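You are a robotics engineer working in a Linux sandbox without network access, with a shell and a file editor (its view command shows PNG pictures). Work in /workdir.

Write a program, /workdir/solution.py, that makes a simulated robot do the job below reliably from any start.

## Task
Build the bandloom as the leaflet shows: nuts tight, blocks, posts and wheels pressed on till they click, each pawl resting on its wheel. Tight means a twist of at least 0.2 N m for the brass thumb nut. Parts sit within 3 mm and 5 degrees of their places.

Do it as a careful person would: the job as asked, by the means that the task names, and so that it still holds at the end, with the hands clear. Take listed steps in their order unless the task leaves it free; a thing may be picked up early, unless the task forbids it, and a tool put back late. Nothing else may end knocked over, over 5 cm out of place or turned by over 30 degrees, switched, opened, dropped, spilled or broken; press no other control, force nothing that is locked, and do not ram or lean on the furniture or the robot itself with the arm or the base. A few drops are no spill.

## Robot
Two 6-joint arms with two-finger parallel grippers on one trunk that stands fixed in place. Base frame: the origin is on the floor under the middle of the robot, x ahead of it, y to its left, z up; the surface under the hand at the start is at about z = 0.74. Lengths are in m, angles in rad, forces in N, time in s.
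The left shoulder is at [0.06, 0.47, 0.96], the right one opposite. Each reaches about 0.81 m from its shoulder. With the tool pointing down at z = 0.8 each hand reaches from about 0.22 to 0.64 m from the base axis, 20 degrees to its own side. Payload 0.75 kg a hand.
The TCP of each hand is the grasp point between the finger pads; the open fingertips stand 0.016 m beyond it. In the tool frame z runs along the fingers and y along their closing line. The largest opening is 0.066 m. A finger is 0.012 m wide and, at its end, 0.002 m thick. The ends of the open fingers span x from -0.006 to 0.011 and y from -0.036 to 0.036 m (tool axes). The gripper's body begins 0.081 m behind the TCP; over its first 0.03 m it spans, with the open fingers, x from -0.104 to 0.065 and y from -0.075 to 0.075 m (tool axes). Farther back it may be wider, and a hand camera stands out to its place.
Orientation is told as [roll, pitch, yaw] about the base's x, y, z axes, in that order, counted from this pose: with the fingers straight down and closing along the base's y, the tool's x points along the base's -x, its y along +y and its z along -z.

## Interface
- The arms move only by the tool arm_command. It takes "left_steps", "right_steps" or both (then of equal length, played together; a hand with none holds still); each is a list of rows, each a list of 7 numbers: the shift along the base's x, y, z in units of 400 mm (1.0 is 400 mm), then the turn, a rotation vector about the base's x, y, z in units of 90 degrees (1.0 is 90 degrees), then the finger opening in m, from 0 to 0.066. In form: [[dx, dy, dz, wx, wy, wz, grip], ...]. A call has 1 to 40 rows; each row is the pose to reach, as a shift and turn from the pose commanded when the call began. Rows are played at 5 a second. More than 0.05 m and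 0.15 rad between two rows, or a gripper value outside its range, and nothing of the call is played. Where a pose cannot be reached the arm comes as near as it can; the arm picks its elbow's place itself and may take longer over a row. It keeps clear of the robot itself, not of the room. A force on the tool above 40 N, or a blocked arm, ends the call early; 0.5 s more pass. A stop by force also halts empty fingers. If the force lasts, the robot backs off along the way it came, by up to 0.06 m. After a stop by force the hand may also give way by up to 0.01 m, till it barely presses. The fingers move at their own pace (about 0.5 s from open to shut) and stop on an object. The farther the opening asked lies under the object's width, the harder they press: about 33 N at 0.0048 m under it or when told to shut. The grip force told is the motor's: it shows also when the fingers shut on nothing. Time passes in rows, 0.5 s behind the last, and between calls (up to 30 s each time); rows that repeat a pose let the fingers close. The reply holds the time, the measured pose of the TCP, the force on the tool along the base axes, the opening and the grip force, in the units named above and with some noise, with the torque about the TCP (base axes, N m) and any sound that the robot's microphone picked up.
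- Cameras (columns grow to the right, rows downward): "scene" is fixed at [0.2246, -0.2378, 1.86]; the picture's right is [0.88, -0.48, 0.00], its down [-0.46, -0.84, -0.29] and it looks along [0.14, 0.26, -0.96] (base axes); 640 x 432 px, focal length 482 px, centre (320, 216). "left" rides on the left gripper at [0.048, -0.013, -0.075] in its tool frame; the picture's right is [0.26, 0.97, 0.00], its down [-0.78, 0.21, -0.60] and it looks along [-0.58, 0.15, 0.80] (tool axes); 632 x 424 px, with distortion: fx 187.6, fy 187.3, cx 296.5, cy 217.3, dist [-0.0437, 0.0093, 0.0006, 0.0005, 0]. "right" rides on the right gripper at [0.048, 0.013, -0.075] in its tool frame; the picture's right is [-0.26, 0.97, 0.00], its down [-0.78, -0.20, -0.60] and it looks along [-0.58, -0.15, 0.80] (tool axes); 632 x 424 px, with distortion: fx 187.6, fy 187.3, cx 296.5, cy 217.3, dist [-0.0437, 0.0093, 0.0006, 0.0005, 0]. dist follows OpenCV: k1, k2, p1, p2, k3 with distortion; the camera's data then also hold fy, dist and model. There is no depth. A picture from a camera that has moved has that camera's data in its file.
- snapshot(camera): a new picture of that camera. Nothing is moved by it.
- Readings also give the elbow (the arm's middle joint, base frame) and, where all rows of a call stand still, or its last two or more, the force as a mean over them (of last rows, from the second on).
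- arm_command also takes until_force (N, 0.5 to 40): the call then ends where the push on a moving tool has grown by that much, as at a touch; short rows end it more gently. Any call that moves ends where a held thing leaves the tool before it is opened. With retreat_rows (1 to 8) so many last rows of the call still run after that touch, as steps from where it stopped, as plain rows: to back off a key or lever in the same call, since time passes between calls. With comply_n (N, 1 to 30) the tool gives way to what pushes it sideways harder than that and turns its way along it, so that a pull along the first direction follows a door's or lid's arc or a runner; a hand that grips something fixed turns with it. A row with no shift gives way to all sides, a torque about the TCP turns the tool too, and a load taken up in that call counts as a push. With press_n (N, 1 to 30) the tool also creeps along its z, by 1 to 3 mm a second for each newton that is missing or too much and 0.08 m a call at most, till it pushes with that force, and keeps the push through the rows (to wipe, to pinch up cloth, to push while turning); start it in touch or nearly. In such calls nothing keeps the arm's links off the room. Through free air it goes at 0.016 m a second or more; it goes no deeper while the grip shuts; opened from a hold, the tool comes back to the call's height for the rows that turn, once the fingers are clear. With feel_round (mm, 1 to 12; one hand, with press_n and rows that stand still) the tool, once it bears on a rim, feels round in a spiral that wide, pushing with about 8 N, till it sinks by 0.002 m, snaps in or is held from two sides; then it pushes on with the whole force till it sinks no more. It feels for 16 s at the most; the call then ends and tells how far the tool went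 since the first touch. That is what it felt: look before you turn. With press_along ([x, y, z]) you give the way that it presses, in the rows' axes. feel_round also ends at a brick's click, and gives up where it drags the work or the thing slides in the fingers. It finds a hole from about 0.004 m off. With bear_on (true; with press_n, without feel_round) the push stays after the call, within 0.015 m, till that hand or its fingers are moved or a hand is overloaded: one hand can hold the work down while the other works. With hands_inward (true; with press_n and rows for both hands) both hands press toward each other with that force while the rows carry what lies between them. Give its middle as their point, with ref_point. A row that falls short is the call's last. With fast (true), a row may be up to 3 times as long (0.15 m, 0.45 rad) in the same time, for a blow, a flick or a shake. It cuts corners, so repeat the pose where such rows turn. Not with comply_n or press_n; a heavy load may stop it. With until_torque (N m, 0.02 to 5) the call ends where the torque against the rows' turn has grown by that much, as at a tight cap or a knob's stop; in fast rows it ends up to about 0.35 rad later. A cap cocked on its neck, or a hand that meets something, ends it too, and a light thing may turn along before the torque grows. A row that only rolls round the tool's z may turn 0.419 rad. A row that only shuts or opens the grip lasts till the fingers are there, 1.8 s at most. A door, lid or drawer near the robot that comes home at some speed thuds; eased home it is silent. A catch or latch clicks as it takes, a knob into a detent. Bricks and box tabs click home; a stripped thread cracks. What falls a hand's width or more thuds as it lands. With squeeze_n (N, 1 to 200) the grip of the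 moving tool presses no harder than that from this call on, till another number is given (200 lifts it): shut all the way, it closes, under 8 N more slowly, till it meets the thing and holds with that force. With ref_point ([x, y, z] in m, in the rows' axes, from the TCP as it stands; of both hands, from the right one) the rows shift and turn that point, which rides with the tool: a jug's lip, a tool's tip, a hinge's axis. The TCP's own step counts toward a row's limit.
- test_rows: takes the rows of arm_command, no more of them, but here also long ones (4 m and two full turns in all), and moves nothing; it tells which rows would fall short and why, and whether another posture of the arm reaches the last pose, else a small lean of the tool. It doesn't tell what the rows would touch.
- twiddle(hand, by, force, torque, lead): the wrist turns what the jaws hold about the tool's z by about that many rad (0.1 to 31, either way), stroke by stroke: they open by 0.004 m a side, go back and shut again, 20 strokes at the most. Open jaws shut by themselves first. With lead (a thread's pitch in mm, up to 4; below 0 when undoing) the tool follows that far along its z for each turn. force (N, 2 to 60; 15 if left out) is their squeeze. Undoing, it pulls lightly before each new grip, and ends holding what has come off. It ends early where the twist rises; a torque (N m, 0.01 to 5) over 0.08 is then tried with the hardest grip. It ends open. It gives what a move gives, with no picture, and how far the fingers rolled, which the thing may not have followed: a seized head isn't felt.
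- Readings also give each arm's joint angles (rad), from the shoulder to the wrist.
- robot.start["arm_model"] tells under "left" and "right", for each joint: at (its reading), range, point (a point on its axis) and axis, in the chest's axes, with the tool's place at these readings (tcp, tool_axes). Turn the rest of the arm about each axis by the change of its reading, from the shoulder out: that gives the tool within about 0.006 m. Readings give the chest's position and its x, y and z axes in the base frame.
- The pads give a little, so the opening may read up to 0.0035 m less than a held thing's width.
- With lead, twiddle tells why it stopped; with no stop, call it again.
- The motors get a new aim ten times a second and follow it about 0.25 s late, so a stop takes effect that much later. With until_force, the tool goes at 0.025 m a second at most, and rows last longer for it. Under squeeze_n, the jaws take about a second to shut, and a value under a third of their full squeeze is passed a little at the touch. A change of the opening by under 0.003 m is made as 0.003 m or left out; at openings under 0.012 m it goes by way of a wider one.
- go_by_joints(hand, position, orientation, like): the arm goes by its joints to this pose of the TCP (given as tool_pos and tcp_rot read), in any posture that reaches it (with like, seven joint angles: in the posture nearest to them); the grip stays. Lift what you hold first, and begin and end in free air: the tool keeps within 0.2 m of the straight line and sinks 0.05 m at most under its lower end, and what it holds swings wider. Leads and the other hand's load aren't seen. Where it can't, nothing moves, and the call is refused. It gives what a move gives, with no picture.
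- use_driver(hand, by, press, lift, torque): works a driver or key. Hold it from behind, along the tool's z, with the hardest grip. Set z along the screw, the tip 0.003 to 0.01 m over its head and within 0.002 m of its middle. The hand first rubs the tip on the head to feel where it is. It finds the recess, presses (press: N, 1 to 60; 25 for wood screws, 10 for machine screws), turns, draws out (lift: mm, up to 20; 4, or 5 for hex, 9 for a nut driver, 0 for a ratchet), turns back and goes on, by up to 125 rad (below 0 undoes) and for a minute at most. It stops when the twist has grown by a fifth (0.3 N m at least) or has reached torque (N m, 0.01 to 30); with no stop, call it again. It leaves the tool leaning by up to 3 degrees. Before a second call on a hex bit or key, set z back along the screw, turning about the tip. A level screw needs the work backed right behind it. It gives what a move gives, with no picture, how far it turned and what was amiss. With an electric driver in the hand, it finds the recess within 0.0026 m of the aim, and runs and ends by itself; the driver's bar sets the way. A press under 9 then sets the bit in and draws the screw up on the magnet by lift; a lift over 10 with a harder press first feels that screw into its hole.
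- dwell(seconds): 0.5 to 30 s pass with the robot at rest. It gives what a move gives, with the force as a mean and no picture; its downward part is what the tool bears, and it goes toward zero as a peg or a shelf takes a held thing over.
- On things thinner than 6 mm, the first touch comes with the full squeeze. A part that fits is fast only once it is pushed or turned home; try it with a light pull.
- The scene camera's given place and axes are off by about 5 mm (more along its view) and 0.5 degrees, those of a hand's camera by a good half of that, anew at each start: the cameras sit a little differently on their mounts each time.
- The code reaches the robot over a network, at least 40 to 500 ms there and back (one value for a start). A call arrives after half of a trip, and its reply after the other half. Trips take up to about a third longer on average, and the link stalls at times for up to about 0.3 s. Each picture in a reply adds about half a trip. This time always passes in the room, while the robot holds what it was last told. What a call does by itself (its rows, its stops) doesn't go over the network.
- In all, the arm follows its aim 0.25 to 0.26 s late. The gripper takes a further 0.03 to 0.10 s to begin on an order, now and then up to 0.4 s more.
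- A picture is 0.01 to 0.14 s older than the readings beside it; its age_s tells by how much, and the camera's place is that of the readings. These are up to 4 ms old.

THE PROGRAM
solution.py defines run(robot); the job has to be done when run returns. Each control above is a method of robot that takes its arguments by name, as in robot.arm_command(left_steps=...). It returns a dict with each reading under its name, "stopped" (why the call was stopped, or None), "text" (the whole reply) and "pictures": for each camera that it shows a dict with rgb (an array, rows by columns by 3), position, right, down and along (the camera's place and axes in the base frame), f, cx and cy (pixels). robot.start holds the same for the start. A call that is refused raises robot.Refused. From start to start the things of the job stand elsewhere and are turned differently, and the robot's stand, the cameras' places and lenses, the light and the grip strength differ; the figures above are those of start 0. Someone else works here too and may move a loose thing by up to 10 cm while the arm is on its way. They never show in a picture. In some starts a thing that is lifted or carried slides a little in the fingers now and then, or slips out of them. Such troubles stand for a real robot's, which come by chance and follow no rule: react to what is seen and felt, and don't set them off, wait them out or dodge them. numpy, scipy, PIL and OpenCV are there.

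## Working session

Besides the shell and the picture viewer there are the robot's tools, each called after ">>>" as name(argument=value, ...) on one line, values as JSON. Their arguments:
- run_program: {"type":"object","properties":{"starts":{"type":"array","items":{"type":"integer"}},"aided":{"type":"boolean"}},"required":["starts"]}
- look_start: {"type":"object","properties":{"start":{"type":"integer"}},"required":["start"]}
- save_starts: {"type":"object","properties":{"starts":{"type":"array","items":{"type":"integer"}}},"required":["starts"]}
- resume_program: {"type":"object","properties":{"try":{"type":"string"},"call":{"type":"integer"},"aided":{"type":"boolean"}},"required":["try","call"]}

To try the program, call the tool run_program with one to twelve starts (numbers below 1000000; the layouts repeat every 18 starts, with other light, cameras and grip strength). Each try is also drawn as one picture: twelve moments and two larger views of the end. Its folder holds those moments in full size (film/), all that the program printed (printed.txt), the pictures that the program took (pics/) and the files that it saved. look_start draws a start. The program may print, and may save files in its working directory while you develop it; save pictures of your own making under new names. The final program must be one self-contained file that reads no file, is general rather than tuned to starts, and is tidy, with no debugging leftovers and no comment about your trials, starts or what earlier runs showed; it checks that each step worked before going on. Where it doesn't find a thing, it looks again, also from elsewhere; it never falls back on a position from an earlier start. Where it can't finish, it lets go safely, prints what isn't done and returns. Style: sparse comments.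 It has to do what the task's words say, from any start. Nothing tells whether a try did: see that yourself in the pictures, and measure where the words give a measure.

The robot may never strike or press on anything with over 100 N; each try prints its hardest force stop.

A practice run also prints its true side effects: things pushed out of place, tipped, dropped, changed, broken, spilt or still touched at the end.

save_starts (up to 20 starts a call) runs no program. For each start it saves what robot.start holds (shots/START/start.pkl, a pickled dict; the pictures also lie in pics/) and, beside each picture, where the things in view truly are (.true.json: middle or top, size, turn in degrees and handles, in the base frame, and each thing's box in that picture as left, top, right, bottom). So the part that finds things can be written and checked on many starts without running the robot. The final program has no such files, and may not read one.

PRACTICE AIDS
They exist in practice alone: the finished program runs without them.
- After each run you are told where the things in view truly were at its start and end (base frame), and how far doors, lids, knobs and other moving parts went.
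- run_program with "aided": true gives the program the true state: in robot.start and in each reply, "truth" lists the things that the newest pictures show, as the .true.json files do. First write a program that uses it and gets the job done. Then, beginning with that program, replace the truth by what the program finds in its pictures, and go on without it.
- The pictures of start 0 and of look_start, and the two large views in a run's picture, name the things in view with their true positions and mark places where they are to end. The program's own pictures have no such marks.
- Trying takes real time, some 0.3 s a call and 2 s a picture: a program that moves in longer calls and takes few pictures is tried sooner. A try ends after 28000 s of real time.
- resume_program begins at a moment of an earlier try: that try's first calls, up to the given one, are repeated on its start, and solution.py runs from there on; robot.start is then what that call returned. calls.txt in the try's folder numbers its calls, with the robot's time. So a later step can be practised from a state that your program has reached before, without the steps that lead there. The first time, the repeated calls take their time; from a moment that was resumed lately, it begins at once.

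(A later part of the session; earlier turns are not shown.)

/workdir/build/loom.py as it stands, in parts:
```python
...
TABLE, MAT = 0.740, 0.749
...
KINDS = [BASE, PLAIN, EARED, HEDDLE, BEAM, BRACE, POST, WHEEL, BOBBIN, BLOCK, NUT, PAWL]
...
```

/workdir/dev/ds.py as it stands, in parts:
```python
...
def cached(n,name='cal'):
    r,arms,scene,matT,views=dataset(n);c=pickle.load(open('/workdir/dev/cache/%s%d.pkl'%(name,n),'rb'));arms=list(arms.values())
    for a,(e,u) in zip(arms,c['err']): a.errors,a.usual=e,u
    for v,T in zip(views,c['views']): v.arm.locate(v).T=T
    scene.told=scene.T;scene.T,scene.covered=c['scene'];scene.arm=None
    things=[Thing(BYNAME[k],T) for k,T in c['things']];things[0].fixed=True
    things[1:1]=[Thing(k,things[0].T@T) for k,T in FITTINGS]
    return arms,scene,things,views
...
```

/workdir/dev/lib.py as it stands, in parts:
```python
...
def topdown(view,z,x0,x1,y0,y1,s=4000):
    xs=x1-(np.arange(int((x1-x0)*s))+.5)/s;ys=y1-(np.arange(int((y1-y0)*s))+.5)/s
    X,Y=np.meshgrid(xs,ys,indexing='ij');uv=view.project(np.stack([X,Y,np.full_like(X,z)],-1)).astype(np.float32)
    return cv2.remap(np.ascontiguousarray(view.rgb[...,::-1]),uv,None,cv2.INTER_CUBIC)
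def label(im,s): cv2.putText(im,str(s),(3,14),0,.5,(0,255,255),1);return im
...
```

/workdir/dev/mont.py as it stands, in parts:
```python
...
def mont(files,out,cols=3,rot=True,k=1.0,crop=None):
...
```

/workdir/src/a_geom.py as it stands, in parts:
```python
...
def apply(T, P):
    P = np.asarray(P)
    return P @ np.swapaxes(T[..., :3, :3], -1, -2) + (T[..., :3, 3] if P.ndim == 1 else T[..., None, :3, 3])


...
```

```bash
cd /workdir/dev; grep -E "site|plan|NOROUTE|MISHAP" /tmp/dry11.txt | head -42 | cut -c1-170; grep -E "site" /tmp/dry6.txt | cut -c1-170; grep -E "NOROUTE" /tmp/dry13.txt | cut -c1-250; cat > lay.py <<'E'
# lay.py starts: scene picture with the cached finds
from ds import *
ims=[]
for n in map(int,sys.argv[1:]):
    arms,scene,things,views=cached(n,'found')
    m=things[0].T;s=1150
    im=topdown(scene,MAT+.005,.24,.78,m[1,3]-.58,m[1,3]+.6,s)
    im=(255*(im/255.)**.8).astype(np.uint8)
    for t in things:
        if t.kind in KINDS:
            for h in t.shape.hulls:
                P=apply(t.T,h);cv2.polylines(im,[cv2.convexHull(np.int32(np.c_[(m[1,3]+.6-P[:,1])*s,(.78-P[:,0])*s]))],True,(0,255,0),1)
    ims.append(label(im,n))
mont(ims,'/tmp/a.png',1)
E
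python lay.py 11 6
```

```text
[0] site 7.01154599394131 0 -61 21 -90 10 0 stretch 70.2892726699398 3.1006944067557254 ['nut', 'wheel', 'nut', 'block']
[0] plan nut 0.1 ['L25']
[0] plan nut 0.0 ['L25']
[0] site 6.3115459939413086 0 -61 21 -90 10 0 stretch 70.2892726699398 3.1006944067557254 ['wheel', 'nut', 'block']
[0] plan wheel 0.1 ['L31']
[0] plan wheel 0.0 ['L31']
[0] site 5.611545993941309 0 -61 21 -90 10 0 stretch 70.2892726699398 3.1006944067557254 ['nut', 'block']
[0] plan nut 0.1 ['L25']
[0] plan nut 0.0 ['L25']
[0] site 4.911545993941309 0 -61 21 -90 10 0 stretch 70.2892726699398 3.1006944067557254 ['block']
[0] plan block 0.4 ['R27']
[0] plan block 0.1 ['R27']
[0] site 4.911545993941309 0 -61 21 -90 10 0 stretch 70.2892726699398 3.1006944067557254 ['block']
[0] plan block 0.3 ['R27']
[0] plan block 0.1 ['R27']
[0] site 4.911545993941309 0 -61 21 -90 10 0 stretch 70.2892726699398 3.1006944067557254 ['block']
[0] plan block 0.3 ['R27']
[0] plan block 0.1 ['R27']
[0] site 4.911545993941309 0 -61 21 -90 10 0 stretch 70.2892726699398 3.1006944067557254 ['block']
[0] plan block 0.3 ['R27']
[0] plan block 0.1 ['R27']
[0] site 4.911545993941309 0 -61 21 -90 10 0 stretch 70.2892726699398 3.1006944067557254 ['block']
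[0] plan block 0.3 ['R27']
[0] plan block 0.1 ['R27']
[0] site 4.911545993941309 0 -61 21 -90 10 0 stretch 70.2892726699398 3.1006944067557254 ['block']
[0] plan block 0.3 ['R27']
[0] plan block 0.1 ['R27']
[0] site 4.911545993941309 0 -61 21 -90 10 0 stretch 70.2892726699398 3.1006944067557254 ['block']
[0] plan block 0.3 ['R27']
[0] plan block 0.1 ['R27']
[0] site 4.911545993941309 0 -61 21 -90 10 0 stretch 70.2892726699398 3.1006944067557254 ['block']
[0] plan block 0.3 ['R27']
[0] plan block 0.1 ['R27']
[0] site 4.911545993941309 0 -61 21 -90 10 0 stretch 70.2892726699398 3.1006944067557254 ['block']
[0] plan block 0.3 ['R27']
[0] plan block 0.1 ['R27']
[0] plan plain side 7.0 ['L13', 'R50', 'L13']
[0] plan plain side 6.8 ['L13', 'R50', 'L13']
[0] plan plain side 3.9 ['R50', 'L13']
[0] plan plain side 0.6 ['L13']
[0] plan eared side 0.0 ['L13']
[0] plan eared side 0.0 ['L13']
[0] site 2.394725933695314 0 -61 21 -70 10 0 stretch 5.194902489025419 0.011883221220695463 ['wheel', 'wheel']
[0] site 1.6947259336953144 0 -61 21 -70 10 0 stretch 5.194902489025419 0.011883221220695463 ['wheel']
[0] site 1.6947259336953144 0 -61 21 -70 10 0 stretch 5.194902489025419 0.011883221220695463 ['wheel']
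[0] site 1.6947259336953144 0 -61 21 -70 10 0 stretch 5.194902489025419 0.011883221220695463 ['wheel']
[0] site 1.6947259336953144 0 -61 21 -70 10 0 stretch 5.194902489025419 0.011883221220695463 ['wheel']
[0] site 1.6947259336953144 0 -61 21 -70 10 0 stretch 5.194902489025419 0.011883221220695463 ['wheel']
[0] site 1.6947259336953144 0 -61 21 -70 10 0 stretch 5.194902489025419 0.011883221220695463 ['wheel']
[0] site 1.6947259336953144 0 -61 21 -70 10 0 stretch 5.194902489025419 0.011883221220695463 ['wheel']
[0] site 1.6947259336953144 0 -61 21 -70 10 0 stretch 5.194902489025419 0.011883221220695463 ['wheel']
[0] site 1.6947259336953144 0 -61 21 -70 10 0 stretch 5.194902489025419 0.011883221220695463 ['wheel']
[0] site 1.6947259336953144 0 -61 21 -70 10 0 stretch 5.194902489025419 0.011883221220695463 ['wheel']
[0] site 1.6947259336953144 0 -61 21 -70 10 0 stretch 5.194902489025419 0.011883221220695463 ['wheel']
[0] NOROUTE slack 0.43 clear [0.02, 0.02, 0.02, 0.02] [0.02, 0.004, 0.004, 0.02] [-1.1 -0.3  2.1 -0.1  1.4 -0. ] [-0.9  0.7  1.1 -0.5  0.8  2.4]
```

View /tmp/a.png

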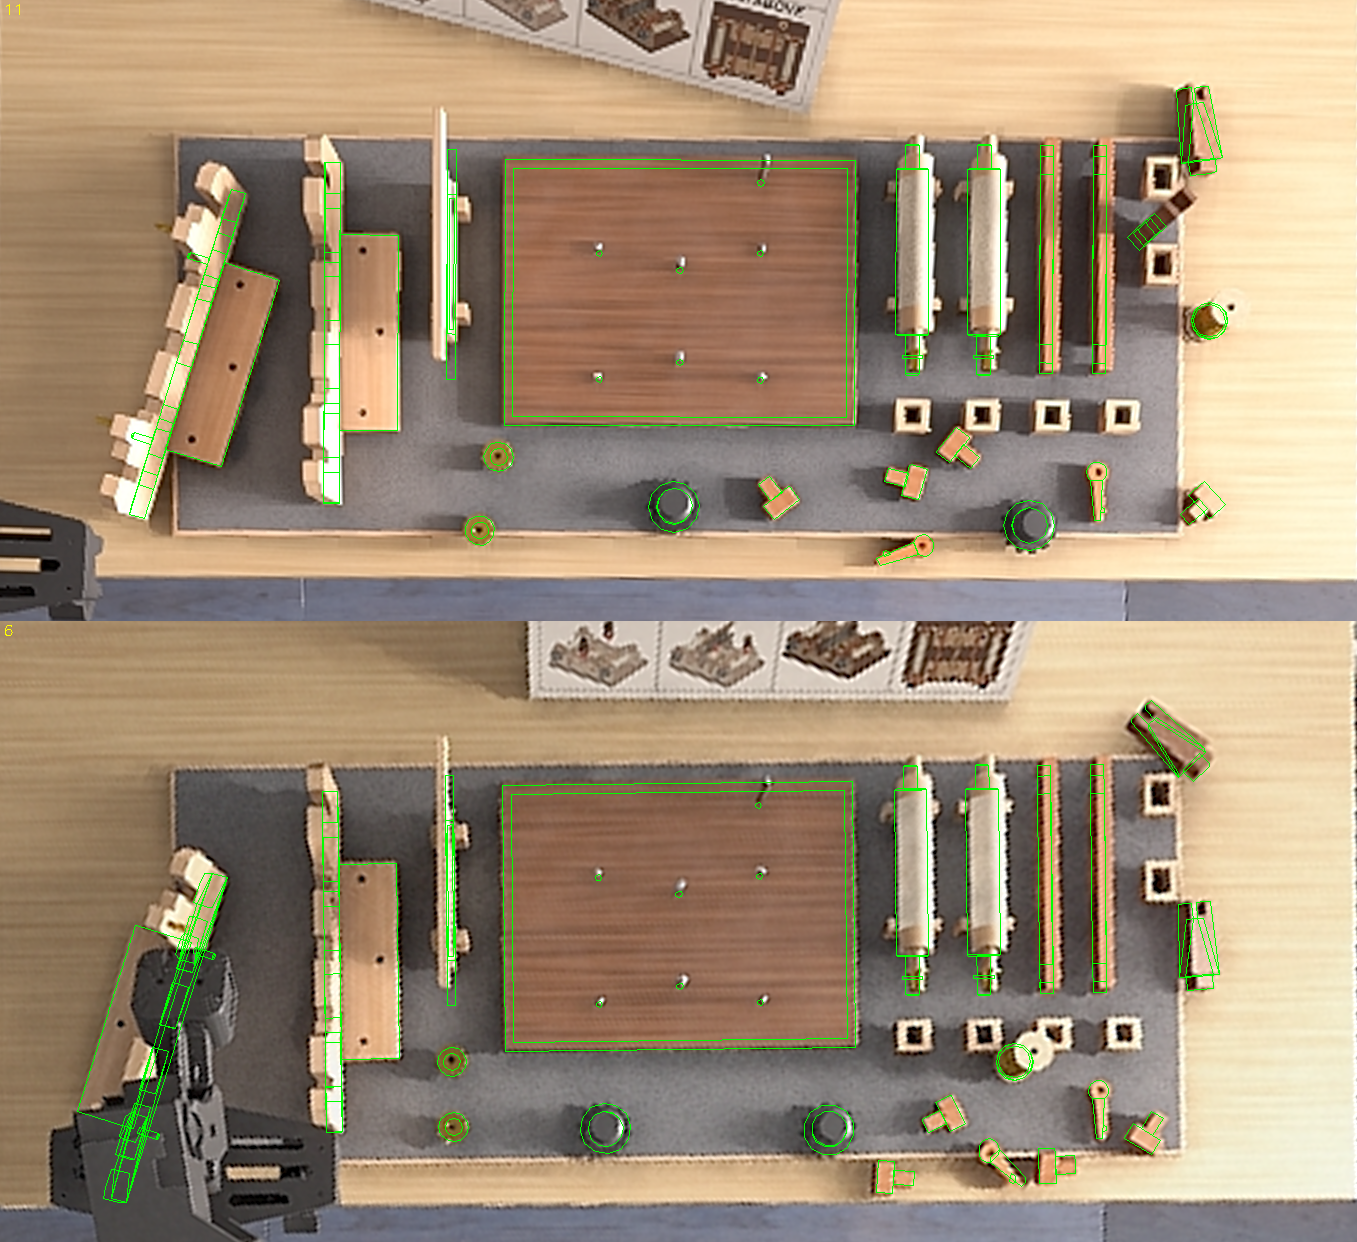

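```bash
cd /workdir; wc -l src/*.py dev/*.py
```

```text
   276 src/a_geom.py
   195 src/b_parts.py
   246 src/c_see.py
   220 src/d_arm.py
   105 src/e_calibrate.py
   294 src/f_find.py
   101 src/g_room.py
   211 src/h_plan.py
   278 src/i_eyes.py
   137 src/j_hands.py
   319 src/k_build.py
    71 src/l_run.py
    79 dev/bundle.py
    67 dev/bundle2.py
    15 dev/cal0.py
     8 dev/ck.py
    10 dev/debug.py
    75 dev/dry.py
    33 dev/ds.py
    10 dev/ed.py
    34 dev/exp1.py
    25 dev/exp2.py
    16 dev/exp3.py
    26 dev/exp4.py
    15 dev/exp_common.py
    57 dev/explore_lib.py
    20 dev/fing.py
    45 dev/fing2.py
    33 dev/fing3.py
    59 dev/fing4.py
    21 dev/fr.py
     8 dev/fv.py
    91 dev/harness.py
    30 dev/hv.py
    50 dev/kin.py
    51 dev/kinfit.py
    14 dev/lay.py
    44 dev/leaf.py
    24 dev/lib.py
    25 dev/lib0.py
    15 dev/mont.py
   119 dev/param_parts.py
    10 dev/pl.py
    15 dev/plot.py
    28 dev/r2.py
    15 dev/scene0.py
    22 dev/show.py
    13 dev/sq.py
    16 dev/st.py
     6 dev/t.py
    16 dev/t_aim.py
    30 dev/t_all.py
    36 dev/t_ard.py
    14 dev/t_area.py
     5 dev/t_b.py
    18 dev/t_cal.py
    30 dev/t_cal2.py
    30 dev/t_col.py
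    12 dev/t_col2.py
    14 dev/t_doubt.py
    38 dev/t_find0.py
    25 dev/t_find1.py
    34 dev/t_free.py
    25 dev/t_glide.py
    17 dev/t_hue.py
    14 dev/t_lay.py
    12 dev/t_leaf.py
    10 dev/t_lines.py
    18 dev/t_mat.py
     8 dev/t_mount.py
    19 dev/t_n2.py
    33 dev/t_n3.py
     8 dev/t_opt.py
    32 dev/t_plan.py
    17 dev/t_rel.py
    13 dev/t_show.py
     7 dev/t_site.py
    55 dev/t_vol.py
    15 dev/t_w.py
    57 dev/t_w2.py
     8 dev/t_w3.py
    16 dev/t_z.py
    12 dev/undef.py
    27 dev/util.py
     7 dev/v.py
    23 dev/x_e1.py
    16 dev/x_g.py
    16 dev/x_j.py
    31 dev/x_n.py
    14 dev/x_noise.py
     7 dev/x_s.py
    50 dev/x_survey.py
    32 dev/xlib.py
    12 dev/z.py
     6 dev/zz.py
  4636 total
```

```bash
cd /workdir; cat src/a_geom.py src/b_parts.py src/d_arm.py
```

```text
"""Builds the bandloom, passing parts from hand to hand until they lie right for their places.

Parts are found by fitting their edge models to the pictures. Lengths are in metres, shapes are given in millimetres.
"""
import contextlib
import copy
import functools
import itertools
import re

import cv2
import numpy as np
from scipy.linalg import block_diag
from scipy.optimize import linprog
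from scipy.spatial import ConvexHull
from scipy.spatial.transform import Rotation

MM = 1e-3
PI = np.pi
EX, EY, EZ = np.eye(3)


# ---------------------------------------------------------------- rigid motions

def unit(v):
    v = np.asarray(v, float)
    return v / np.maximum(np.linalg.norm(v, axis=-1, keepdims=True), 1e-12)


def norm(v):
    return float(np.linalg.norm(v))


def expm(w):
    w = np.array(w, float)
    if w.ndim == 1:
        return cv2.Rodrigues(w)[0]
    return Rotation.from_rotvec(w.reshape(-1, 3)).as_matrix().reshape(w.shape + (3,))


def logm(R):
    return Rotation.from_matrix(R).as_rotvec()


def pose(R=np.eye(3), p=np.zeros(3)):
    """One pose, or a stack of them; the helpers below take stacks too."""
    p = np.asarray(p)
    T = np.zeros(max(R.shape[:-2], p.shape[:-1], key=len) + (4, 4))
    T[..., :3, :3], T[..., :3, 3], T[..., 3, 3] = R, p, 1
    return T


def shift(x=0.0, y=0.0, z=0.0):
    return pose(p=(x, y, z))


def at_mm(x=0.0, y=0.0, z=0.0):
    return shift(x * MM, y * MM, z * MM)


def turn(axis, angle):
    return pose(expm(np.multiply.outer(angle, axis)))


def inv(T):
    R = np.swapaxes(T[..., :3, :3], -1, -2)
    return pose(R, -(R @ T[..., :3, 3:])[..., 0])


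def apply(T, P):
    P = np.asarray(P)
    return P @ np.swapaxes(T[..., :3, :3], -1, -2) + (T[..., :3, 3] if P.ndim == 1 else T[..., None, :3, 3])


def moved(T, d):
    return pose(T[..., :3, :3], T[..., :3, 3] + d)


def nudged(T, x):
    """T shifted by x[:3] and turned by x[3:] about its own origin, both in world axes."""
    return pose(expm(x[..., 3:]) @ T[..., :3, :3], T[..., :3, 3] + x[..., :3])


def diff(A, B):
    """The x for which nudged(B, x) is A."""
    return np.concatenate([A[..., :3, 3] - B[..., :3, 3], logm(A[..., :3, :3] @ np.swapaxes(B[..., :3, :3], -1, -2))], -1)


def between(A, B, s):
    return nudged(A, np.multiply.outer(s, diff(B, A)))


def grid(*axes):
    return np.stack(np.meshgrid(*axes, indexing='ij'), -1).reshape(-1, len(axes))


def best_of(scores):
    return np.unravel_index(np.argmax(scores), np.shape(scores))


def heading(v):
    return float(np.arctan2(v[1], v[0]))


def angle(a, b):
    return np.arccos(np.clip((unit(a) * unit(b)).sum(-1), -1, 1))


def swing(a, b):
    """The least rotation that takes the direction a to b."""
    axis = np.cross(a, b)
    return expm(unit(axis if norm(axis) > 1e-9 else np.cross(a, (0.6, 0.64, 0.48))) * angle(a, b))


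# ---------------------------------------------------------------- shapes

UPRIGHT = turn(EX, PI / 2)


class Shape:
    """Convex pieces for sight lines and collisions, and sampled edges for matching pictures."""

    def __init__(self, step=2.0):
        self.step = step
        self.hulls, self.rows, self.lines, self.skins = [], [], 0, {}

    def count(self, length):
        return max(1, int(round(length / self.step)))

    def edge(self, a, b, n1, n2, smooth=False, line=None):
        n = self.count(norm(b - a) / MM)
        self.lines += line is None
        P = a + (np.arange(n)[:, None] + 0.5) / n * (b - a)
        rest = np.r_[unit(b - a), n1, n2, smooth, self.lines, norm(b - a) / n]
        self.rows.append(np.c_[P, np.tile(rest, (n, 1))])

    def prism(self, outline, z0, z1, at=np.eye(4), solid=True, hole=False):
        """A counter-clockwise outline drawn out from z0 to z1."""
        Q = np.array(outline, float)
        lo, hi = (apply(at, np.c_[Q, np.full(len(Q), z)] * MM) for z in (z0, z1))
        up = at[:3, 2]
        N = np.cross(unit(np.roll(lo, -1, 0) - lo), up) * (-1 if hole else 1)
        for P, cap in ((lo, -up), (hi, up)):
            for i in range(len(Q)):
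                self.edge(P[i], P[(i + 1) % len(Q)], N[i], cap, line=None if N[i] @ N[i - 1] < 0.9 or i == 0 else 0)
        for i in range(len(Q)):
            self.edge(lo[i], hi[i], N[i - 1], N[i], smooth=N[i] @ N[i - 1] > 0.9)
        if solid and not hole:
            for piece in convex_pieces(Q):
                self.hulls.append(np.r_[lo[piece], hi[piece]])
        return self

    def box(self, x0, x1, y0, y1, z0, z1, at=np.eye(4), **how):
        return self.prism([(x0, y0), (x1, y0), (x1, y1), (x0, y1)], z0, z1, at, **how)

    def lathe(self, profile, at=np.eye(4), solid=True):
        """A profile of (radius, height) pairs, from the bottom up, turned round z."""
        Q = np.array(profile, float)
        n = int(np.clip(8 * round(Q[:, 0].max() / 2.5), 16, 40))
        D = unit(np.diff(np.r_[[[0, Q[0, 1]]], Q, [[0, Q[-1, 1]]]], axis=0))

        def ring(r, z, a, origin=1.0):
            return np.c_[r * np.cos(a), r * np.sin(a), np.full(len(a), z)] @ at[:3, :3].T + at[:3, 3] * origin

        a = np.arange(n + 1) * 2 * PI / n
        N = [ring(d[1], -d[0], a + PI / n, 0.0) for d in D]
        rings = [ring(r * MM * (1 + 3.3 / n ** 2), z * MM, a) for r, z in Q]
        for k, P in enumerate(rings):
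            for i in range(n):
                self.edge(P[i], P[i + 1], N[k][i], N[k + 1][i], line=0 if i else None)
            if k and Q[k, 1] > Q[k - 1, 1] + 0.01:
                for i in range(n):
                    self.edge(rings[k - 1][i + 1], P[i + 1], N[k][i], N[k][i + 1], smooth=True)
                if solid:
                    self.hulls.append(np.r_[rings[k - 1][:n:n // 8], P[:n:n // 8]] if n < 24 else
                                      np.concatenate([ring(r * MM, z * MM, np.arange(12) * PI / 6) for r, z in Q[k - 1:k + 1]]))
        return self

    def circle(self, r, z, at=np.eye(4), facing=1):
        """The mouth of a hole."""
        a = np.arange(13) * PI / 6
        P = apply(at, np.c_[r * 1.023 * np.cos(a), r * 1.023 * np.sin(a), np.full(13, z)] * MM)
        for i in range(12):
            self.edge(P[i], P[i + 1], at[:3, 2] * facing, at[:3, 2] * facing, line=0 if i else None)
        return self

    def solid(self, points, at=np.eye(4)):
        self.hulls.append(apply(at, np.array(points, float) * MM))
        return self

    def block(self, xs, ys, zs, at=np.eye(4)):
        """A box that takes up room but has no edges to match."""
        return self.solid(grid(xs, ys, zs), at)

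    def done(self):
        E = np.concatenate(self.rows) if self.rows else np.zeros((0, 15))
        self.P, self.T, self.N1, self.N2 = (E[:, i:i + 3] for i in (0, 3, 6, 9))
        self.smooth, self.line, self.length = E[:, 12] > 0, E[:, 13].astype(int), E[:, 14]
        planes = [ConvexHull(h).equations for h in self.hulls]
        planes = [p[np.unique(p.round(5), axis=0, return_index=True)[1]] for p in planes]
        self.planes = np.concatenate(planes).astype(np.float32)
        self.first = np.cumsum([0] + [len(p) for p in planes[:-1]])
        self.corners = np.concatenate(self.hulls)
        self.corners = self.corners[ConvexHull(self.corners).vertices]
        self.lo, self.hi = self.corners.min(0), self.corners.max(0)
        self.middle = (self.lo + self.hi) / 2
        self.exposed = self.distance(self.P + (self.N1 + self.N2) * 3e-4) > -1e-4 if len(self.hulls) > 1 else np.ones(len(E), bool)
        self.radius = np.linalg.norm(self.corners - self.middle, axis=1).max()
        return self

    def skin(self, spacing):
        """Points all over the surface."""
        if spacing not in self.skins:
            corners, points = np.concatenate(self.hulls), []
            for h in self.hulls:
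                for a, b, c in h[ConvexHull(h).simplices]:
                    n = int(1.5 * max(norm(a - b), norm(b - c), norm(a - c)) / spacing) + 1
                    i, j = np.triu_indices(n + 1)
                    points.append(a + np.outer(i, b - a) / n + np.outer(n - j, c - a) / n)
            P = np.concatenate([P[self.distance(P) > -1e-4] for P in [corners] + points])
            P = P[np.unique(np.floor(P / spacing + 0.37), axis=0, return_index=True)[1]]
            self.skins[spacing] = np.unique(np.r_[self.corners, P], axis=0)
        return self.skins[spacing]

    def distance(self, P):
        """A lower bound of each point's distance to the shape, negative inside."""
        d = self.planes[:, :3] @ P.T.astype(np.float32) + self.planes[:, 3:]
        return np.maximum.reduceat(d, self.first, axis=0).min(0)

    def hides(self, P, eye, grow=-0.00025):
        """Which of the sight lines from the eye to P pass through the shape."""
        out = np.zeros(len(P), bool)
        ray = P - eye
        with np.errstate(divide='ignore', invalid='ignore'):
            u, v = (self.lo - abs(grow) - eye) / ray, (self.hi + abs(grow) - eye) / ray
            near = np.flatnonzero(np.fmax(np.minimum(u, v).max(1), 0) < np.fmin(np.maximum(u, v).min(1), 1))
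            if len(near):
                a = (self.planes[:, :3] @ eye + self.planes[:, 3] - grow).astype(np.float32)[:, None]
                b = self.planes[:, :3] @ ray[near].T.astype(np.float32) + np.float32(1e-12)
                t = -a / b
                enter = np.maximum.reduceat(np.where(b < 0, t, 0), self.first, axis=0)
                leave = np.minimum.reduceat(np.where(b > 0, t, 1), self.first, axis=0)
                out[near] = (np.maximum(enter, 0) < np.minimum(leave, 1)).any(0)
        return out


def convex_pieces(Q):
    """Index lists of convex polygons that tile the counter-clockwise outline Q."""
    def bend(a, b, c):
        return (b[0] - a[0]) * (c[1] - b[1]) - (b[1] - a[1]) * (c[0] - b[0])

    def convex(ids):
        return all(bend(Q[ids[i - 2]], Q[ids[i - 1]], Q[ids[i]]) > -1e-9 for i in range(len(ids)))

    left, pieces = list(range(len(Q))), []
    while not convex(left):
        ears = []
        for i in range(len(left)):
            a, b, c = ids = left[i - 1], left[i], left[(i + 1) % len(left)]
            if bend(Q[a], Q[b], Q[c]) > 1e-9 and not any(
                    min(bend(Q[a], Q[b], Q[j]), bend(Q[b], Q[c], Q[j]), bend(Q[c], Q[a], Q[j])) > -1e-9
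                    for j in left if j not in ids):
                ears.append((norm(Q[a] - Q[c]), list(ids)))
        pieces.append(min(ears)[1])
        left.remove(pieces[-1][1])
    pieces.append(left)
    merged = True
    while merged:
        merged = False
        for a, b in itertools.combinations(pieces, 2):
            both = sorted(set(a + b))
            if len(both) == len(a) + len(b) - 2 and convex(both):
                pieces = [p for p in pieces if p is not a and p is not b] + [both]
                merged = True
                break
    return pieces


# ---------------------------------------------------------------- the kit

TABLE, MAT = 0.740, 0.749
MID = -20.8


def mirrored(half):
    return half + [(-x, z) for x, z in reversed(half)]


def pin(shape, r, z0, z1, at):
    return shape.lathe([(r, z0), (r, z1 - 1), (r - 1, z1)], at)


def plate_shape():
    return Shape(3).box(-152, 152, -115.5, 115.5, -13.3, 0).block((-145, 145), (-108, 108), (-14.8, -13))


def base_shape():
    s = plate_shape()
    for x, y, r, h in PINS:
        pin(s, r, 0, h, at_mm(x, y))
    return s


def side_shape(eared):
    rise = [(92.9, 74.8), (90.9, 88.7), (73.8, 88.7)] if eared else [(79.8, 74.8)]
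    half = [(148, 0), (148, 62.8), (138, 74.8), (121.5, 74.8), (121.5, 44.9), (108.5, 44.9), (108.5, 74.8)] + rise + [
        (69.9, 49.8), (61.4, 49.8), (61.4, 39.9), (48.6, 39.9), (48.6, 49.8), (10.4, 49.8), (10.4, 36.9)]
    s = Shape().prism(mirrored(half), -6.7, 6.7, UPRIGHT).box(-85, 85, 6.7, 57, 0, 9.6)
    for x, y in ((-70, 27), (70, 27), (0, 42)):
        s.circle(3.45, 9.6, at_mm(x, y))
    for x in (-82, 82) if eared else ():
        pin(s, 2.9, 6.7, 25, at_mm(x, 0, 79.5) @ UPRIGHT)
    return s


def pawl_shape():
    eye = [(8.6 * np.cos(a), 8.6 * np.sin(a)) for a in np.linspace(0.565, 2 * PI - 0.694, 16)]
    tooth, tip = [(30, -5.5), (31, -8.4), (34.3, -8.4), (35, -5.5)], [(41.7, -5.5), (41.7, -0.1), (29.4, 1.5)]
    s = Shape(1.5).prism(eye + tooth + tip, -6, 6, solid=False).circle(3.2, 6).circle(3.2, -6, facing=-1)
    for outline in (eye, tooth, [eye[0], eye[-1]] + tip):
        s.solid([(x, y, z) for x, y in outline for z in (-6, 6)])
    return s


def toothed(shape, tooth, count, z0, z1):
    teeth = np.array(tooth) @ turn(EZ, -np.arange(count) * 2 * PI / count)[:, :2, :2]
    for outline in [*teeth, teeth[:, [0, -1]].reshape(-1, 2)]:
        shape.solid([(x, y, z) for x, y in outline for z in (z0, z1)])
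    return shape.prism(teeth.reshape(-1, 2), z0, z1, solid=False).done()


def knob_shape():
    return Shape(1.5).lathe([(15.3, 8), (15.3, 25), (12, 28)]).circle(6.2, 0, facing=-1)


def bored(profile, top):
    return Shape(1.5).lathe(profile).circle(3.4, top).circle(3.4, -top, facing=-1)


def mat_shape():
    s = Shape(3).box(-173.3, 173.3, -431.6, 451.6, -9, -1.5).box(-170, 170, -427.8, 448, -1.5, 0)
    for x, y, a, b, h in SOCKETS:
        s.box(-a, a, -b, b, 0, h, at_mm(x, y), solid=False).box(5.7 - a, a - 5.7, 5.7 - b, b - 5.7, 0, h, at_mm(x, y), hole=True)
    return s


def holder_shape(xs, half_length, inner, outer, h):
    s = Shape(1.5)
    for x in xs:
        s.box(x - half_length, x + half_length, inner, outer, 0, h).box(x - half_length, x + half_length, -outer, -inner, 0, h)
    return s


PINS = ([(x, MID + y, 2.6, 8.3) for x in (-70, 70) for y in (-55, 55)] + [(0, MID + y, 2.8, 20.8) for y in (-40, 40)]
        + [(70, 95.6, 2.8, 46)])
SOCKETS = [(-72.5, -191.7 - 60 * i, 13, 13.6, 17.7) for i in range(4)] + [(x, -408, 16.8, 12.9, 12.8) for x in (58.9, 133.7)]
HALF_TURN = turn(EZ, np.array([0, PI]))
ROUND = turn(EZ, np.arange(24) * PI / 12)
PHASES = turn(EZ, np.arange(8) * PI / 48)
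FLANGE = np.array([(-85, 6.7), (85, 57)]) * MM


class Kind:
    """A sort of part: its shape, the turns that leave it the same, how it can lie, and where it can be pinched.

    ups are its own directions that point up at rest, the first `stands` of them firmly.
    A pinch is a point, the closing line and the width. A toothed part has a round shape and a fine one.
    """

    def __init__(self, name, shape, count=0, same=ROUND[:1], ups=(EZ,), stands=1, pinches=(), mass=0.01, centre=None, fine=None):
        self.name, self.shape, self.fine, self.count, self.same, self.mass = name, shape.done(), fine, count, same, mass
        self.ups, self.stands = unit(ups), stands
        self.pinches = [(np.array(p) * MM, axis, w * MM) for p, axis, w in pinches]
        self.centre = self.shape.middle if centre is None else np.array(centre) * MM
        self.round = len(same) >= len(ROUND)

    def resting(self, up, yaw, xy, level):
        """Poses with the centre over xy and the lowest point on the level."""
        R = expm(np.multiply.outer(yaw, EZ)) @ swing(up, EZ)
        z = level - (self.shape.corners @ up).min() + self.centre @ up
< truncated lines 381-420 >
...8),
              pinches=[((x, 0, 8), EY, 7.2) for x in (-28, 0, 28)] + [((x, 0, 8), EZ, 15.9) for x in (-72, 72)])
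KINDS = [BASE, PLAIN, EARED, HEDDLE, BEAM, BRACE, POST, WHEEL, BOBBIN, BLOCK, NUT, PAWL]

SHEET = Kind('mat', mat_shape())
LEAFLET = Kind('leaflet', Shape(4).box(-150.5, 150.5, -205.5, 205.5, -3, 0), ups=[(0.866, 0, 0.5)])
PLATE = Kind('plate', plate_shape())
CRADLE, STAND = Kind('cradle', holder_shape((-50, 50), 5, 15, 21, 22)), Kind('stand', holder_shape((-45, 45), 5, 4.5, 12, 20))
FITTINGS = ([(Kind('socket', holder_shape((0,), a, b - 5.7, b, h).block((-a, 5.7 - a), (-b, b), (0, h)).block((a - 5.7, a), (-b, b), (0, h))),
              at_mm(x, y)) for x, y, a, b, h in SOCKETS] + [(CRADLE, at_mm(71, y)) for y in (-193.7, -255.7)] + [(STAND, at_mm(60.7, 205.7))])
HOLDERS = {BLOCK: [at_mm(x, y, h) @ turn(EZ, PI / 2) for x, y, _, _, h in SOCKETS[:4]], POST: [at_mm(x, y, h) for x, y, _, _, h in SOCKETS[4:]],
           BEAM: [T @ at_mm(z=21.3) @ turn(EY, -PI / 2) for kind, T in FITTINGS if kind is CRADLE], HEDDLE: [FITTINGS[-1][1] @ at_mm(z=69)]}
# For each kind: the colour map that shows it, that map's weight, and the merit from which a find is beyond doubt.
LOOKS = {PLAIN: (2, 0.15, 0.65), EARED: (2, 0.15, 0.65), HEDDLE: (2, 0, 0.5), BEAM: (2, 0, 0.65), BRACE: (2, 0.4, 0.95), POST: (2, 0.4, 0.88),
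         BLOCK: (2, 0.4, 0.92), PAWL: (2, 0.4, 0.92), NUT: (2, -0.4, 0.85), BOBBIN: (2, -0.4, 0.72), WHEEL: (3, 0.15, 0.63)}


# ---------------------------------------------------------------- the hand

def finger_shape(sign):
    """One finger in the tool's frame, with its pad at y = 0; its edges are the lines on its inner face."""
    def arc(x, y, z, r, a):
        return np.c_[x + r * np.cos(a), y - 0.1 * r * np.sin(a), z + r * np.sin(a)].tolist()

    rim = [(18.7, 5.8, -37.1), (9.1, -0.3, 15.5), (-1.2, -0.1, 16.1), (-24, 6.1, -49.5)]
    window = [(17, 7.5, -55.4), (-16.7, 6.85, -55.6), (2.5, 1.7, -1.8), (10.4, 6.2, -43.1), (16.7, 7, -49.7)]
    back = [(8.6, 1.7, 16.5), (19.5, 25, -37.5)]
    bulge = arc(19.2, 7.2, -50, 8.3, np.linspace(-1, 0.9, 8))
    holes = [arc(x, 7.6 + 0.02 * x, -61.9, 1.1, np.arange(9) * PI / 4) for x in (-11.1, 0.5, 12.3)]
    s = Shape(1.5)
    for line in [rim, window, back, bulge] + holes:
        P = np.array(line) * (1, sign, 1) * MM
        for a, b in zip(P, P[1:]):
            s.edge(a, b, -sign * EY, -sign * EY)
    root = [rim[0], back[1], (-26, 7, -57), (-26, 27, -57)] + bulge + [(x + 0.4, 27, z) for x, _, z in bulge]
    for points in (rim + back + [(-1.2, 1.7, 16.1), (-24, 27, -49.5)], root, grid((-18, 19.3), (7.9, 28), (-56, -74))):
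        s.solid(np.array(points) * (1, sign, 1))
    return s.done()


FINGERS = [finger_shape(1), finger_shape(-1)]
PALM = (Shape().block((-25, 28), (-75, 75), (-100, -70)).block((28, 67), (-25, 25), (-100, -70))
        .block((-118, -25), (-24, 24), (-142, -88)).block((-30, 30), (-32, 32), (-225, -100)).done())
RAIL = Shape().block((-25, 13), (-75, 75), (-100, -73)).done()
FOREARM = Shape().block((-36, 36), (-40, 40), (-30, 320)).done()
UPPER_ARM = Shape().block((-40, 90), (-55, 55), (0, 335)).done()
LIMBS = {shape: Kind('limb', shape) for shape in FINGERS + [RAIL]}
WIDEST = 0.066


def hand_solids(T, gap):
    return [(PALM, T), (FINGERS[0], T @ shift(y=gap / 2)), (FINGERS[1], T @ shift(y=-gap / 2))]


# ---------------------------------------------------------------- arms

LOW = np.array([-2.2, -1.7, 0.55, -2.3, 0.25, -3.0])
HIGH = np.array([2.2, 1.15, 2.8, 2.3, 2.1, 3.0])
SOFTNESS = np.array([2.7, 2.65, 2.75, 7.0, 7.5, 20.0]) * 1e-3
DOWN = np.diag([-1.0, 1.0, -1.0])
ELBOW, FORE, HAND = np.array([0.06, 0, 0.3]), 0.3, 0.2

# What is calibrated: joint offsets, the arm's foot, the camera's mount, and flex under weight.
SPREAD = np.array([25, 12, 8, 50, 28, 45, 3, 3, 3, 6, 8, 4, 0.6, 0.6, 0.6, 1.5, 2, 1.5, 0, 1, 2.5, 2, 2, 0]) * 1e-3 + 1e-7


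def links(q):
    """Poses of the upper arm, the forearm, the wrist and the tool, seen from the shoulder."""
    upper = turn(EZ, q[..., 0]) @ turn(EY, q[..., 1])
    fore = upper @ pose(p=ELBOW) @ turn(EY, q[..., 2])
    wrist = fore @ shift(z=FORE) @ turn(EZ, q[..., 3])
    return upper, fore, wrist, wrist @ turn(EY, q[..., 4]) @ turn(EZ, q[..., 5]) @ shift(z=HAND)


def jacobian(q):
    upper, fore, wrist, tool = (T[..., :3, :] for T in links(q))
    axes = np.stack([upper[..., 1] * 0 + EZ, upper[..., 1], fore[..., 1], fore[..., 2], wrist[..., 1], tool[..., 2]], -2)
    points = np.stack([T[..., 3] for T in (upper, upper, fore, wrist, wrist, wrist)], -2)
    return np.swapaxes(np.concatenate([np.cross(axes, tool[..., None, :, 3] - points), axes], -1), -1, -2)


def weight_torques(q, load=0.0):
    a, b = q[..., 1], q[..., 1] + q[..., 2]
    c4, s4, c5, s5 = np.cos(q[..., 3]), np.sin(q[..., 3]), np.cos(q[..., 4]), np.sin(q[..., 4])
    hand = 0.7 + 2 * load
    elbow = (3.7 + 3 * load) * np.sin(b) + hand * (np.sin(b) * c5 + np.cos(b) * s5 * c4)
    shoulder = elbow + (21.2 + 10 * load) * (0.06 * np.cos(a) + 0.3 * np.sin(a))
    return np.stack([0 * a, shoulder, elbow, -hand * np.sin(b) * s5 * s4, hand * (np.sin(b) * c5 * c4 + np.cos(b) * s5), 0 * a], -1)


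def joints_for(T):
    """The joint angles for tool poses seen from the shoulder; out of reach, the elbow is straight."""
    w = T[..., :3, 3] - HAND * T[..., :3, 2]
    upper, lean = norm(ELBOW), np.arctan2(ELBOW[0], ELBOW[2])
    bend = np.arccos(np.clip(((w * w).sum(-1) - upper ** 2 - FORE ** 2) / (2 * upper * FORE), -1, 1))
    q1 = np.arctan2(w[..., 1], w[..., 0])
    q2 = np.arctan2(np.hypot(w[..., 0], w[..., 1]), w[..., 2]) - np.arctan2(FORE * np.sin(bend), upper + FORE * np.cos(bend)) - lean
    c1, s1, c, s = (f(a)[..., None] for a in (q1, q2 + bend + lean) for f in (np.cos, np.sin))
    out = c1 * T[..., 0, :3] + s1 * T[..., 1, :3]
    x, y, z = c * out - s * T[..., 2, :3], c1 * T[..., 1, :3] - s1 * T[..., 0, :3], s * out + c * T[..., 2, :3]
    return np.stack([q1, q2, bend + lean, np.arctan2(y[..., 2], x[..., 2]), np.arccos(np.clip(z[..., 2], -1, 1)),
                     np.arctan2(z[..., 1], -z[..., 0])], -1)


def slack(q):
    """How far the joints are from their nearest limit."""
    return np.minimum(q - LOW, HIGH - q).min(-1)


class Arm:
    """One arm. q holds its joint readings, aim the joint angles that it is told to keep."""

    def __init__(self, robot, side, heard):
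        self.robot, self.side, self.sign, self.heard = robot, side, 1 if side == 'left' else -1, heard
        self.senses = np.array([-self.sign, 1, 1, -self.sign, 1, -self.sign])
        model = robot.start['arm_model'][side]
        self.shoulder = np.array(robot.start['chest position']) + model['point'][1]
        self.errors, self.usual = np.zeros((2, len(SPREAD)))
        self.grip, self.bias = WIDEST, np.eye(4)
        self.held, self.hold, self.width, self.load = None, None, 0.0, 0.0
        self.edges, self.adrift = np.zeros((2, 6)), 0.0
        self.read(robot.start)
        self.lens = View(robot.start['pictures'][side])
        self.mount = inv(links(self.q)[3]) @ moved(self.lens.T, -self.shoulder)
        self.aim = self.q + self.lead(self.q, 0)

    def read(self, reply):
        key = self.side + '_'
        q = np.delete(reply[key + 'joint angles'], 2) * self.senses
        told = pose(Rotation.from_euler('xyz', reply[key + 'tcp_rot']).as_matrix() @ DOWN, reply[key + 'tool_pos'] - self.shoulder)
        weights = np.r_[[8.0] * 3, [1.0] * 3]
        A, b = np.r_[jacobian(q) * weights[:, None], np.eye(6)], np.r_[diff(told, links(q)[3]) * weights, np.zeros(6)]
        self.q = q + np.linalg.lstsq(A, b, rcond=None)[0]
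        self.gap, self.squeeze = reply[key + 'finger_gap'], reply[key + 'grasp_force']
        self.force, self.torque = np.array(reply[key + 'contact_force']), np.array(reply[key + 'ft_torque'])
        self.stopped = reply['stopped'] or ('out of reach' if 'hand out of reach' in reply['text'] else None)
        self.heard += re.findall('snap|click|pop', ' '.join(re.findall('heard:(.*)', reply['text'])))

    def foot(self, errors):
        return self.bias @ pose(expm(errors[9:12]), self.shoulder + errors[6:9])

    def frames(self, q, errors=None):
        e = self.errors if errors is None else errors
        return [self.foot(e) @ T for T in links(q + e[:6] + e[18:] * weight_torques(q, self.load))]

    def tool(self, q=None):
        return self.frames(self.q if q is None else q)[3]

    def solids(self, q=None):
        upper, fore, _, tool = self.frames(self.q if q is None else q)
        held = [(self.held.shape, tool @ self.hold)] if self.held else []
        return held + hand_solids(tool, self.gap) + [(FOREARM, fore), (UPPER_ARM, upper)]

    def eye(self, errors=None):
        """The camera's pose in the tool's frame."""
        return nudged(self.mount, (self.errors if errors is None else errors)[12:18])

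    def camera(self, q, errors=None):
        return self.frames(q, errors)[3] @ self.eye(errors)

    def joints(self, T):
        q = joints_for(inv(self.foot(self.errors)) @ T) - self.errors[:6]
        return q - self.errors[18:] * weight_torques(q, self.load)

    def lead(self, q, way):
        """How far the aim has to lie from q against weight, and against friction when the joints move that way."""
        torque = weight_torques(q, self.load)
        friction = (np.array([5.2, 2.0, 7.3, 2.6, 1.4, 3.8]) + np.array([0, 1.35, 0, 0, 0, 0]) * abs(torque)) * 1e-3
        return -SOFTNESS * torque + way * friction + (self.edges[0] * (1 - way) + self.edges[1] * (1 + way)) / 2

    def pushing(self, q, force):
        """The aim with which the tool pushes so hard at q."""
        give = SOFTNESS * (jacobian(q)[:3].T @ force)
        return q + self.lead(q, np.clip(give / 0.003, -1, 1)) + give

    def play(self, aims, grip=None, widest_turn=0.142, **how):
        """Sends the arm along the aims, one row each."""
        self.grip = self.grip if grip is None else float(np.clip(grip, 0, WIDEST))
        T = links(np.array([self.aim, *aims]))[3]
        steps = np.linalg.norm(diff(T[1:], T[:-1]).reshape(-1, 2, 3), axis=2) / (0.047, widest_turn)
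        aims = np.concatenate([np.linspace(a, b, int(n) + 2)[1:] for a, b, n in zip([self.aim, *aims], aims, steps.max(1))])
        for i in range(0, len(aims), 40):
            part = aims[i:i + 40]
            rows = diff(links(part)[3], links(self.aim)[3]) / np.r_[[0.4] * 3, [PI / 2] * 3]
            reply = self.robot.arm_command(**{self.side + '_steps': np.c_[rows, np.full(len(rows), self.grip)].tolist()}, **how)
            self.read(reply)
            self.aim = part[-1]
            log('play', self.side, self.aim, self.q, reply)  #dbg
            if self.stopped:
                self.aim, self.adrift = self.q + self.lead(self.q, 0), 1.0
                return False
        return True

    def go_by_joints(self, q):
        """Also makes the aim known again after the robot has changed it by itself."""
        aim = q + self.lead(q, 0)
        T = links(aim)[3]
        try:
            self.read(self.robot.go_by_joints(
                hand=self.side, position=(T[:3, 3] + self.shoulder).tolist(), like=np.insert(aim * self.senses, 2, 0).tolist(),
                orientation=Rotation.from_matrix(T[:3, :3] @ DOWN).as_euler('xyz').tolist()))
        except self.robot.Refused:
            return self.glide([q])
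        self.aim, self.adrift = aim, 0.0
        return True

    def glide(self, path, speed=0.04, rest=True, push=np.zeros(3), **how):
        """Follows joint waypoints, at most `speed` a row, and stops with friction made good; push is a force to end with."""
        q, aims, way = self.q, [], np.zeros(6)
        for goal, speed in zip(path, np.broadcast_to(speed, len(path))):
            probe = links(q + np.linspace(0, 1, 9)[:, None] * (goal - q))[3]
            step = diff(probe[1:], probe[:-1]) * 8
            n = max(np.linalg.norm(step[:, :3], axis=1).max() / speed, np.linalg.norm(step[:, 3:], axis=1).max() / min(0.12, 8 * speed))
            way = np.clip((goal - q) / 0.0006, -1, 1)
            qs = q + np.linspace(0, 1, int(n) + 2)[1:, None] * (goal - q)
            aims += list(qs + self.lead(qs, way))
            aims.append(aims[-1])
            q = goal
        if push.any():
            aims += list(np.linspace(aims[-1], self.pushing(q, push), int(norm(push) / 4) + 2)[1:])
        aims += [aims[-1]] * (1 + push.any())
        if rest:
            aims += list(np.linspace(aims[-1], q + self.lead(q, 0), int(norm(push) / 15) + 2)[1:])
        self.way = way
        log('glide', self.side, self.q, q, way, aims[-1], push, self.load)  #dbg
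        return self.play(aims, **how)

    def settle(self, goal, tolerance=0.0008, tries=3):
        """Creeps to joint angles in free air, learning the joints' friction on the way."""
        for _ in range(tries):
            miss = diff(links(goal)[3], links(self.q)[3])
            if norm(miss[:3]) < tolerance and norm(miss[3:]) < 12 * tolerance:
                return True
            self.glide([goal], 0.004)
            self.learn(goal)
        return False

    def learn(self, goal):
        short = np.clip(goal - self.q, -0.01, 0.01)
        self.aim, self.adrift = self.aim - 0.7 * self.adrift * short, 0.5 * self.adrift
        self.edges = np.clip(self.edges + 0.2 * short * np.clip([0.2 - self.way, 0.2 + self.way], 0.2, 1) * abs(self.way), -0.006, 0.006)

    def steer(self, miss):
        """Shifts all later aims against a miss of the tool, as far as it exceeds the usual scatter."""
        step = unit(miss) * np.clip(0.7 * (norm(miss) - 0.0007), 0, 0.002)
        self.aim = self.aim + np.linalg.solve(jacobian(self.q), np.r_[step, 0, 0, 0])
        self.adrift = max(self.adrift, min(1.0, 300 * norm(step)))

    def roll(self, to):
        """Turns the last joint alone."""
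        rolls = np.linspace(self.aim[5], to, int(abs(to - self.aim[5]) / 0.38) + 2)
        return self.play([np.r_[self.aim[:5], x] for x in np.r_[rolls[1:], to]], widest_turn=0.41)

    def sweep(self, path, force, **how):
        """Follows close joint waypoints, one a row, with a steady push."""
        way = np.clip(np.gradient(path, axis=0) / 0.0002, -1, 1)
        aims = path + self.lead(path, way) + SOFTNESS * (force @ jacobian(path)[:, :3])
        return self.play([*aims[1:], aims[-1]], **how)

    def set_grip(self, gap, **how):
        return self.play([self.aim] * 3, gap, **how)

    def snapshot(self):
        view = View(self.robot.snapshot(camera=self.side)['pictures'][self.side])
        view.arm, view.gap = self, self.gap
        view.q = self.q = joints_for(moved(view.T, -self.shoulder) @ inv(self.mount))
        return self.locate(view)

    def locate(self, view):
        view.T, view.covered = self.camera(view.q), np.zeros_like(view.covered)
        view.cover([(RAIL, self.tool(view.q))] + hand_solids(self.tool(view.q), view.gap)[1:])
        return view
```

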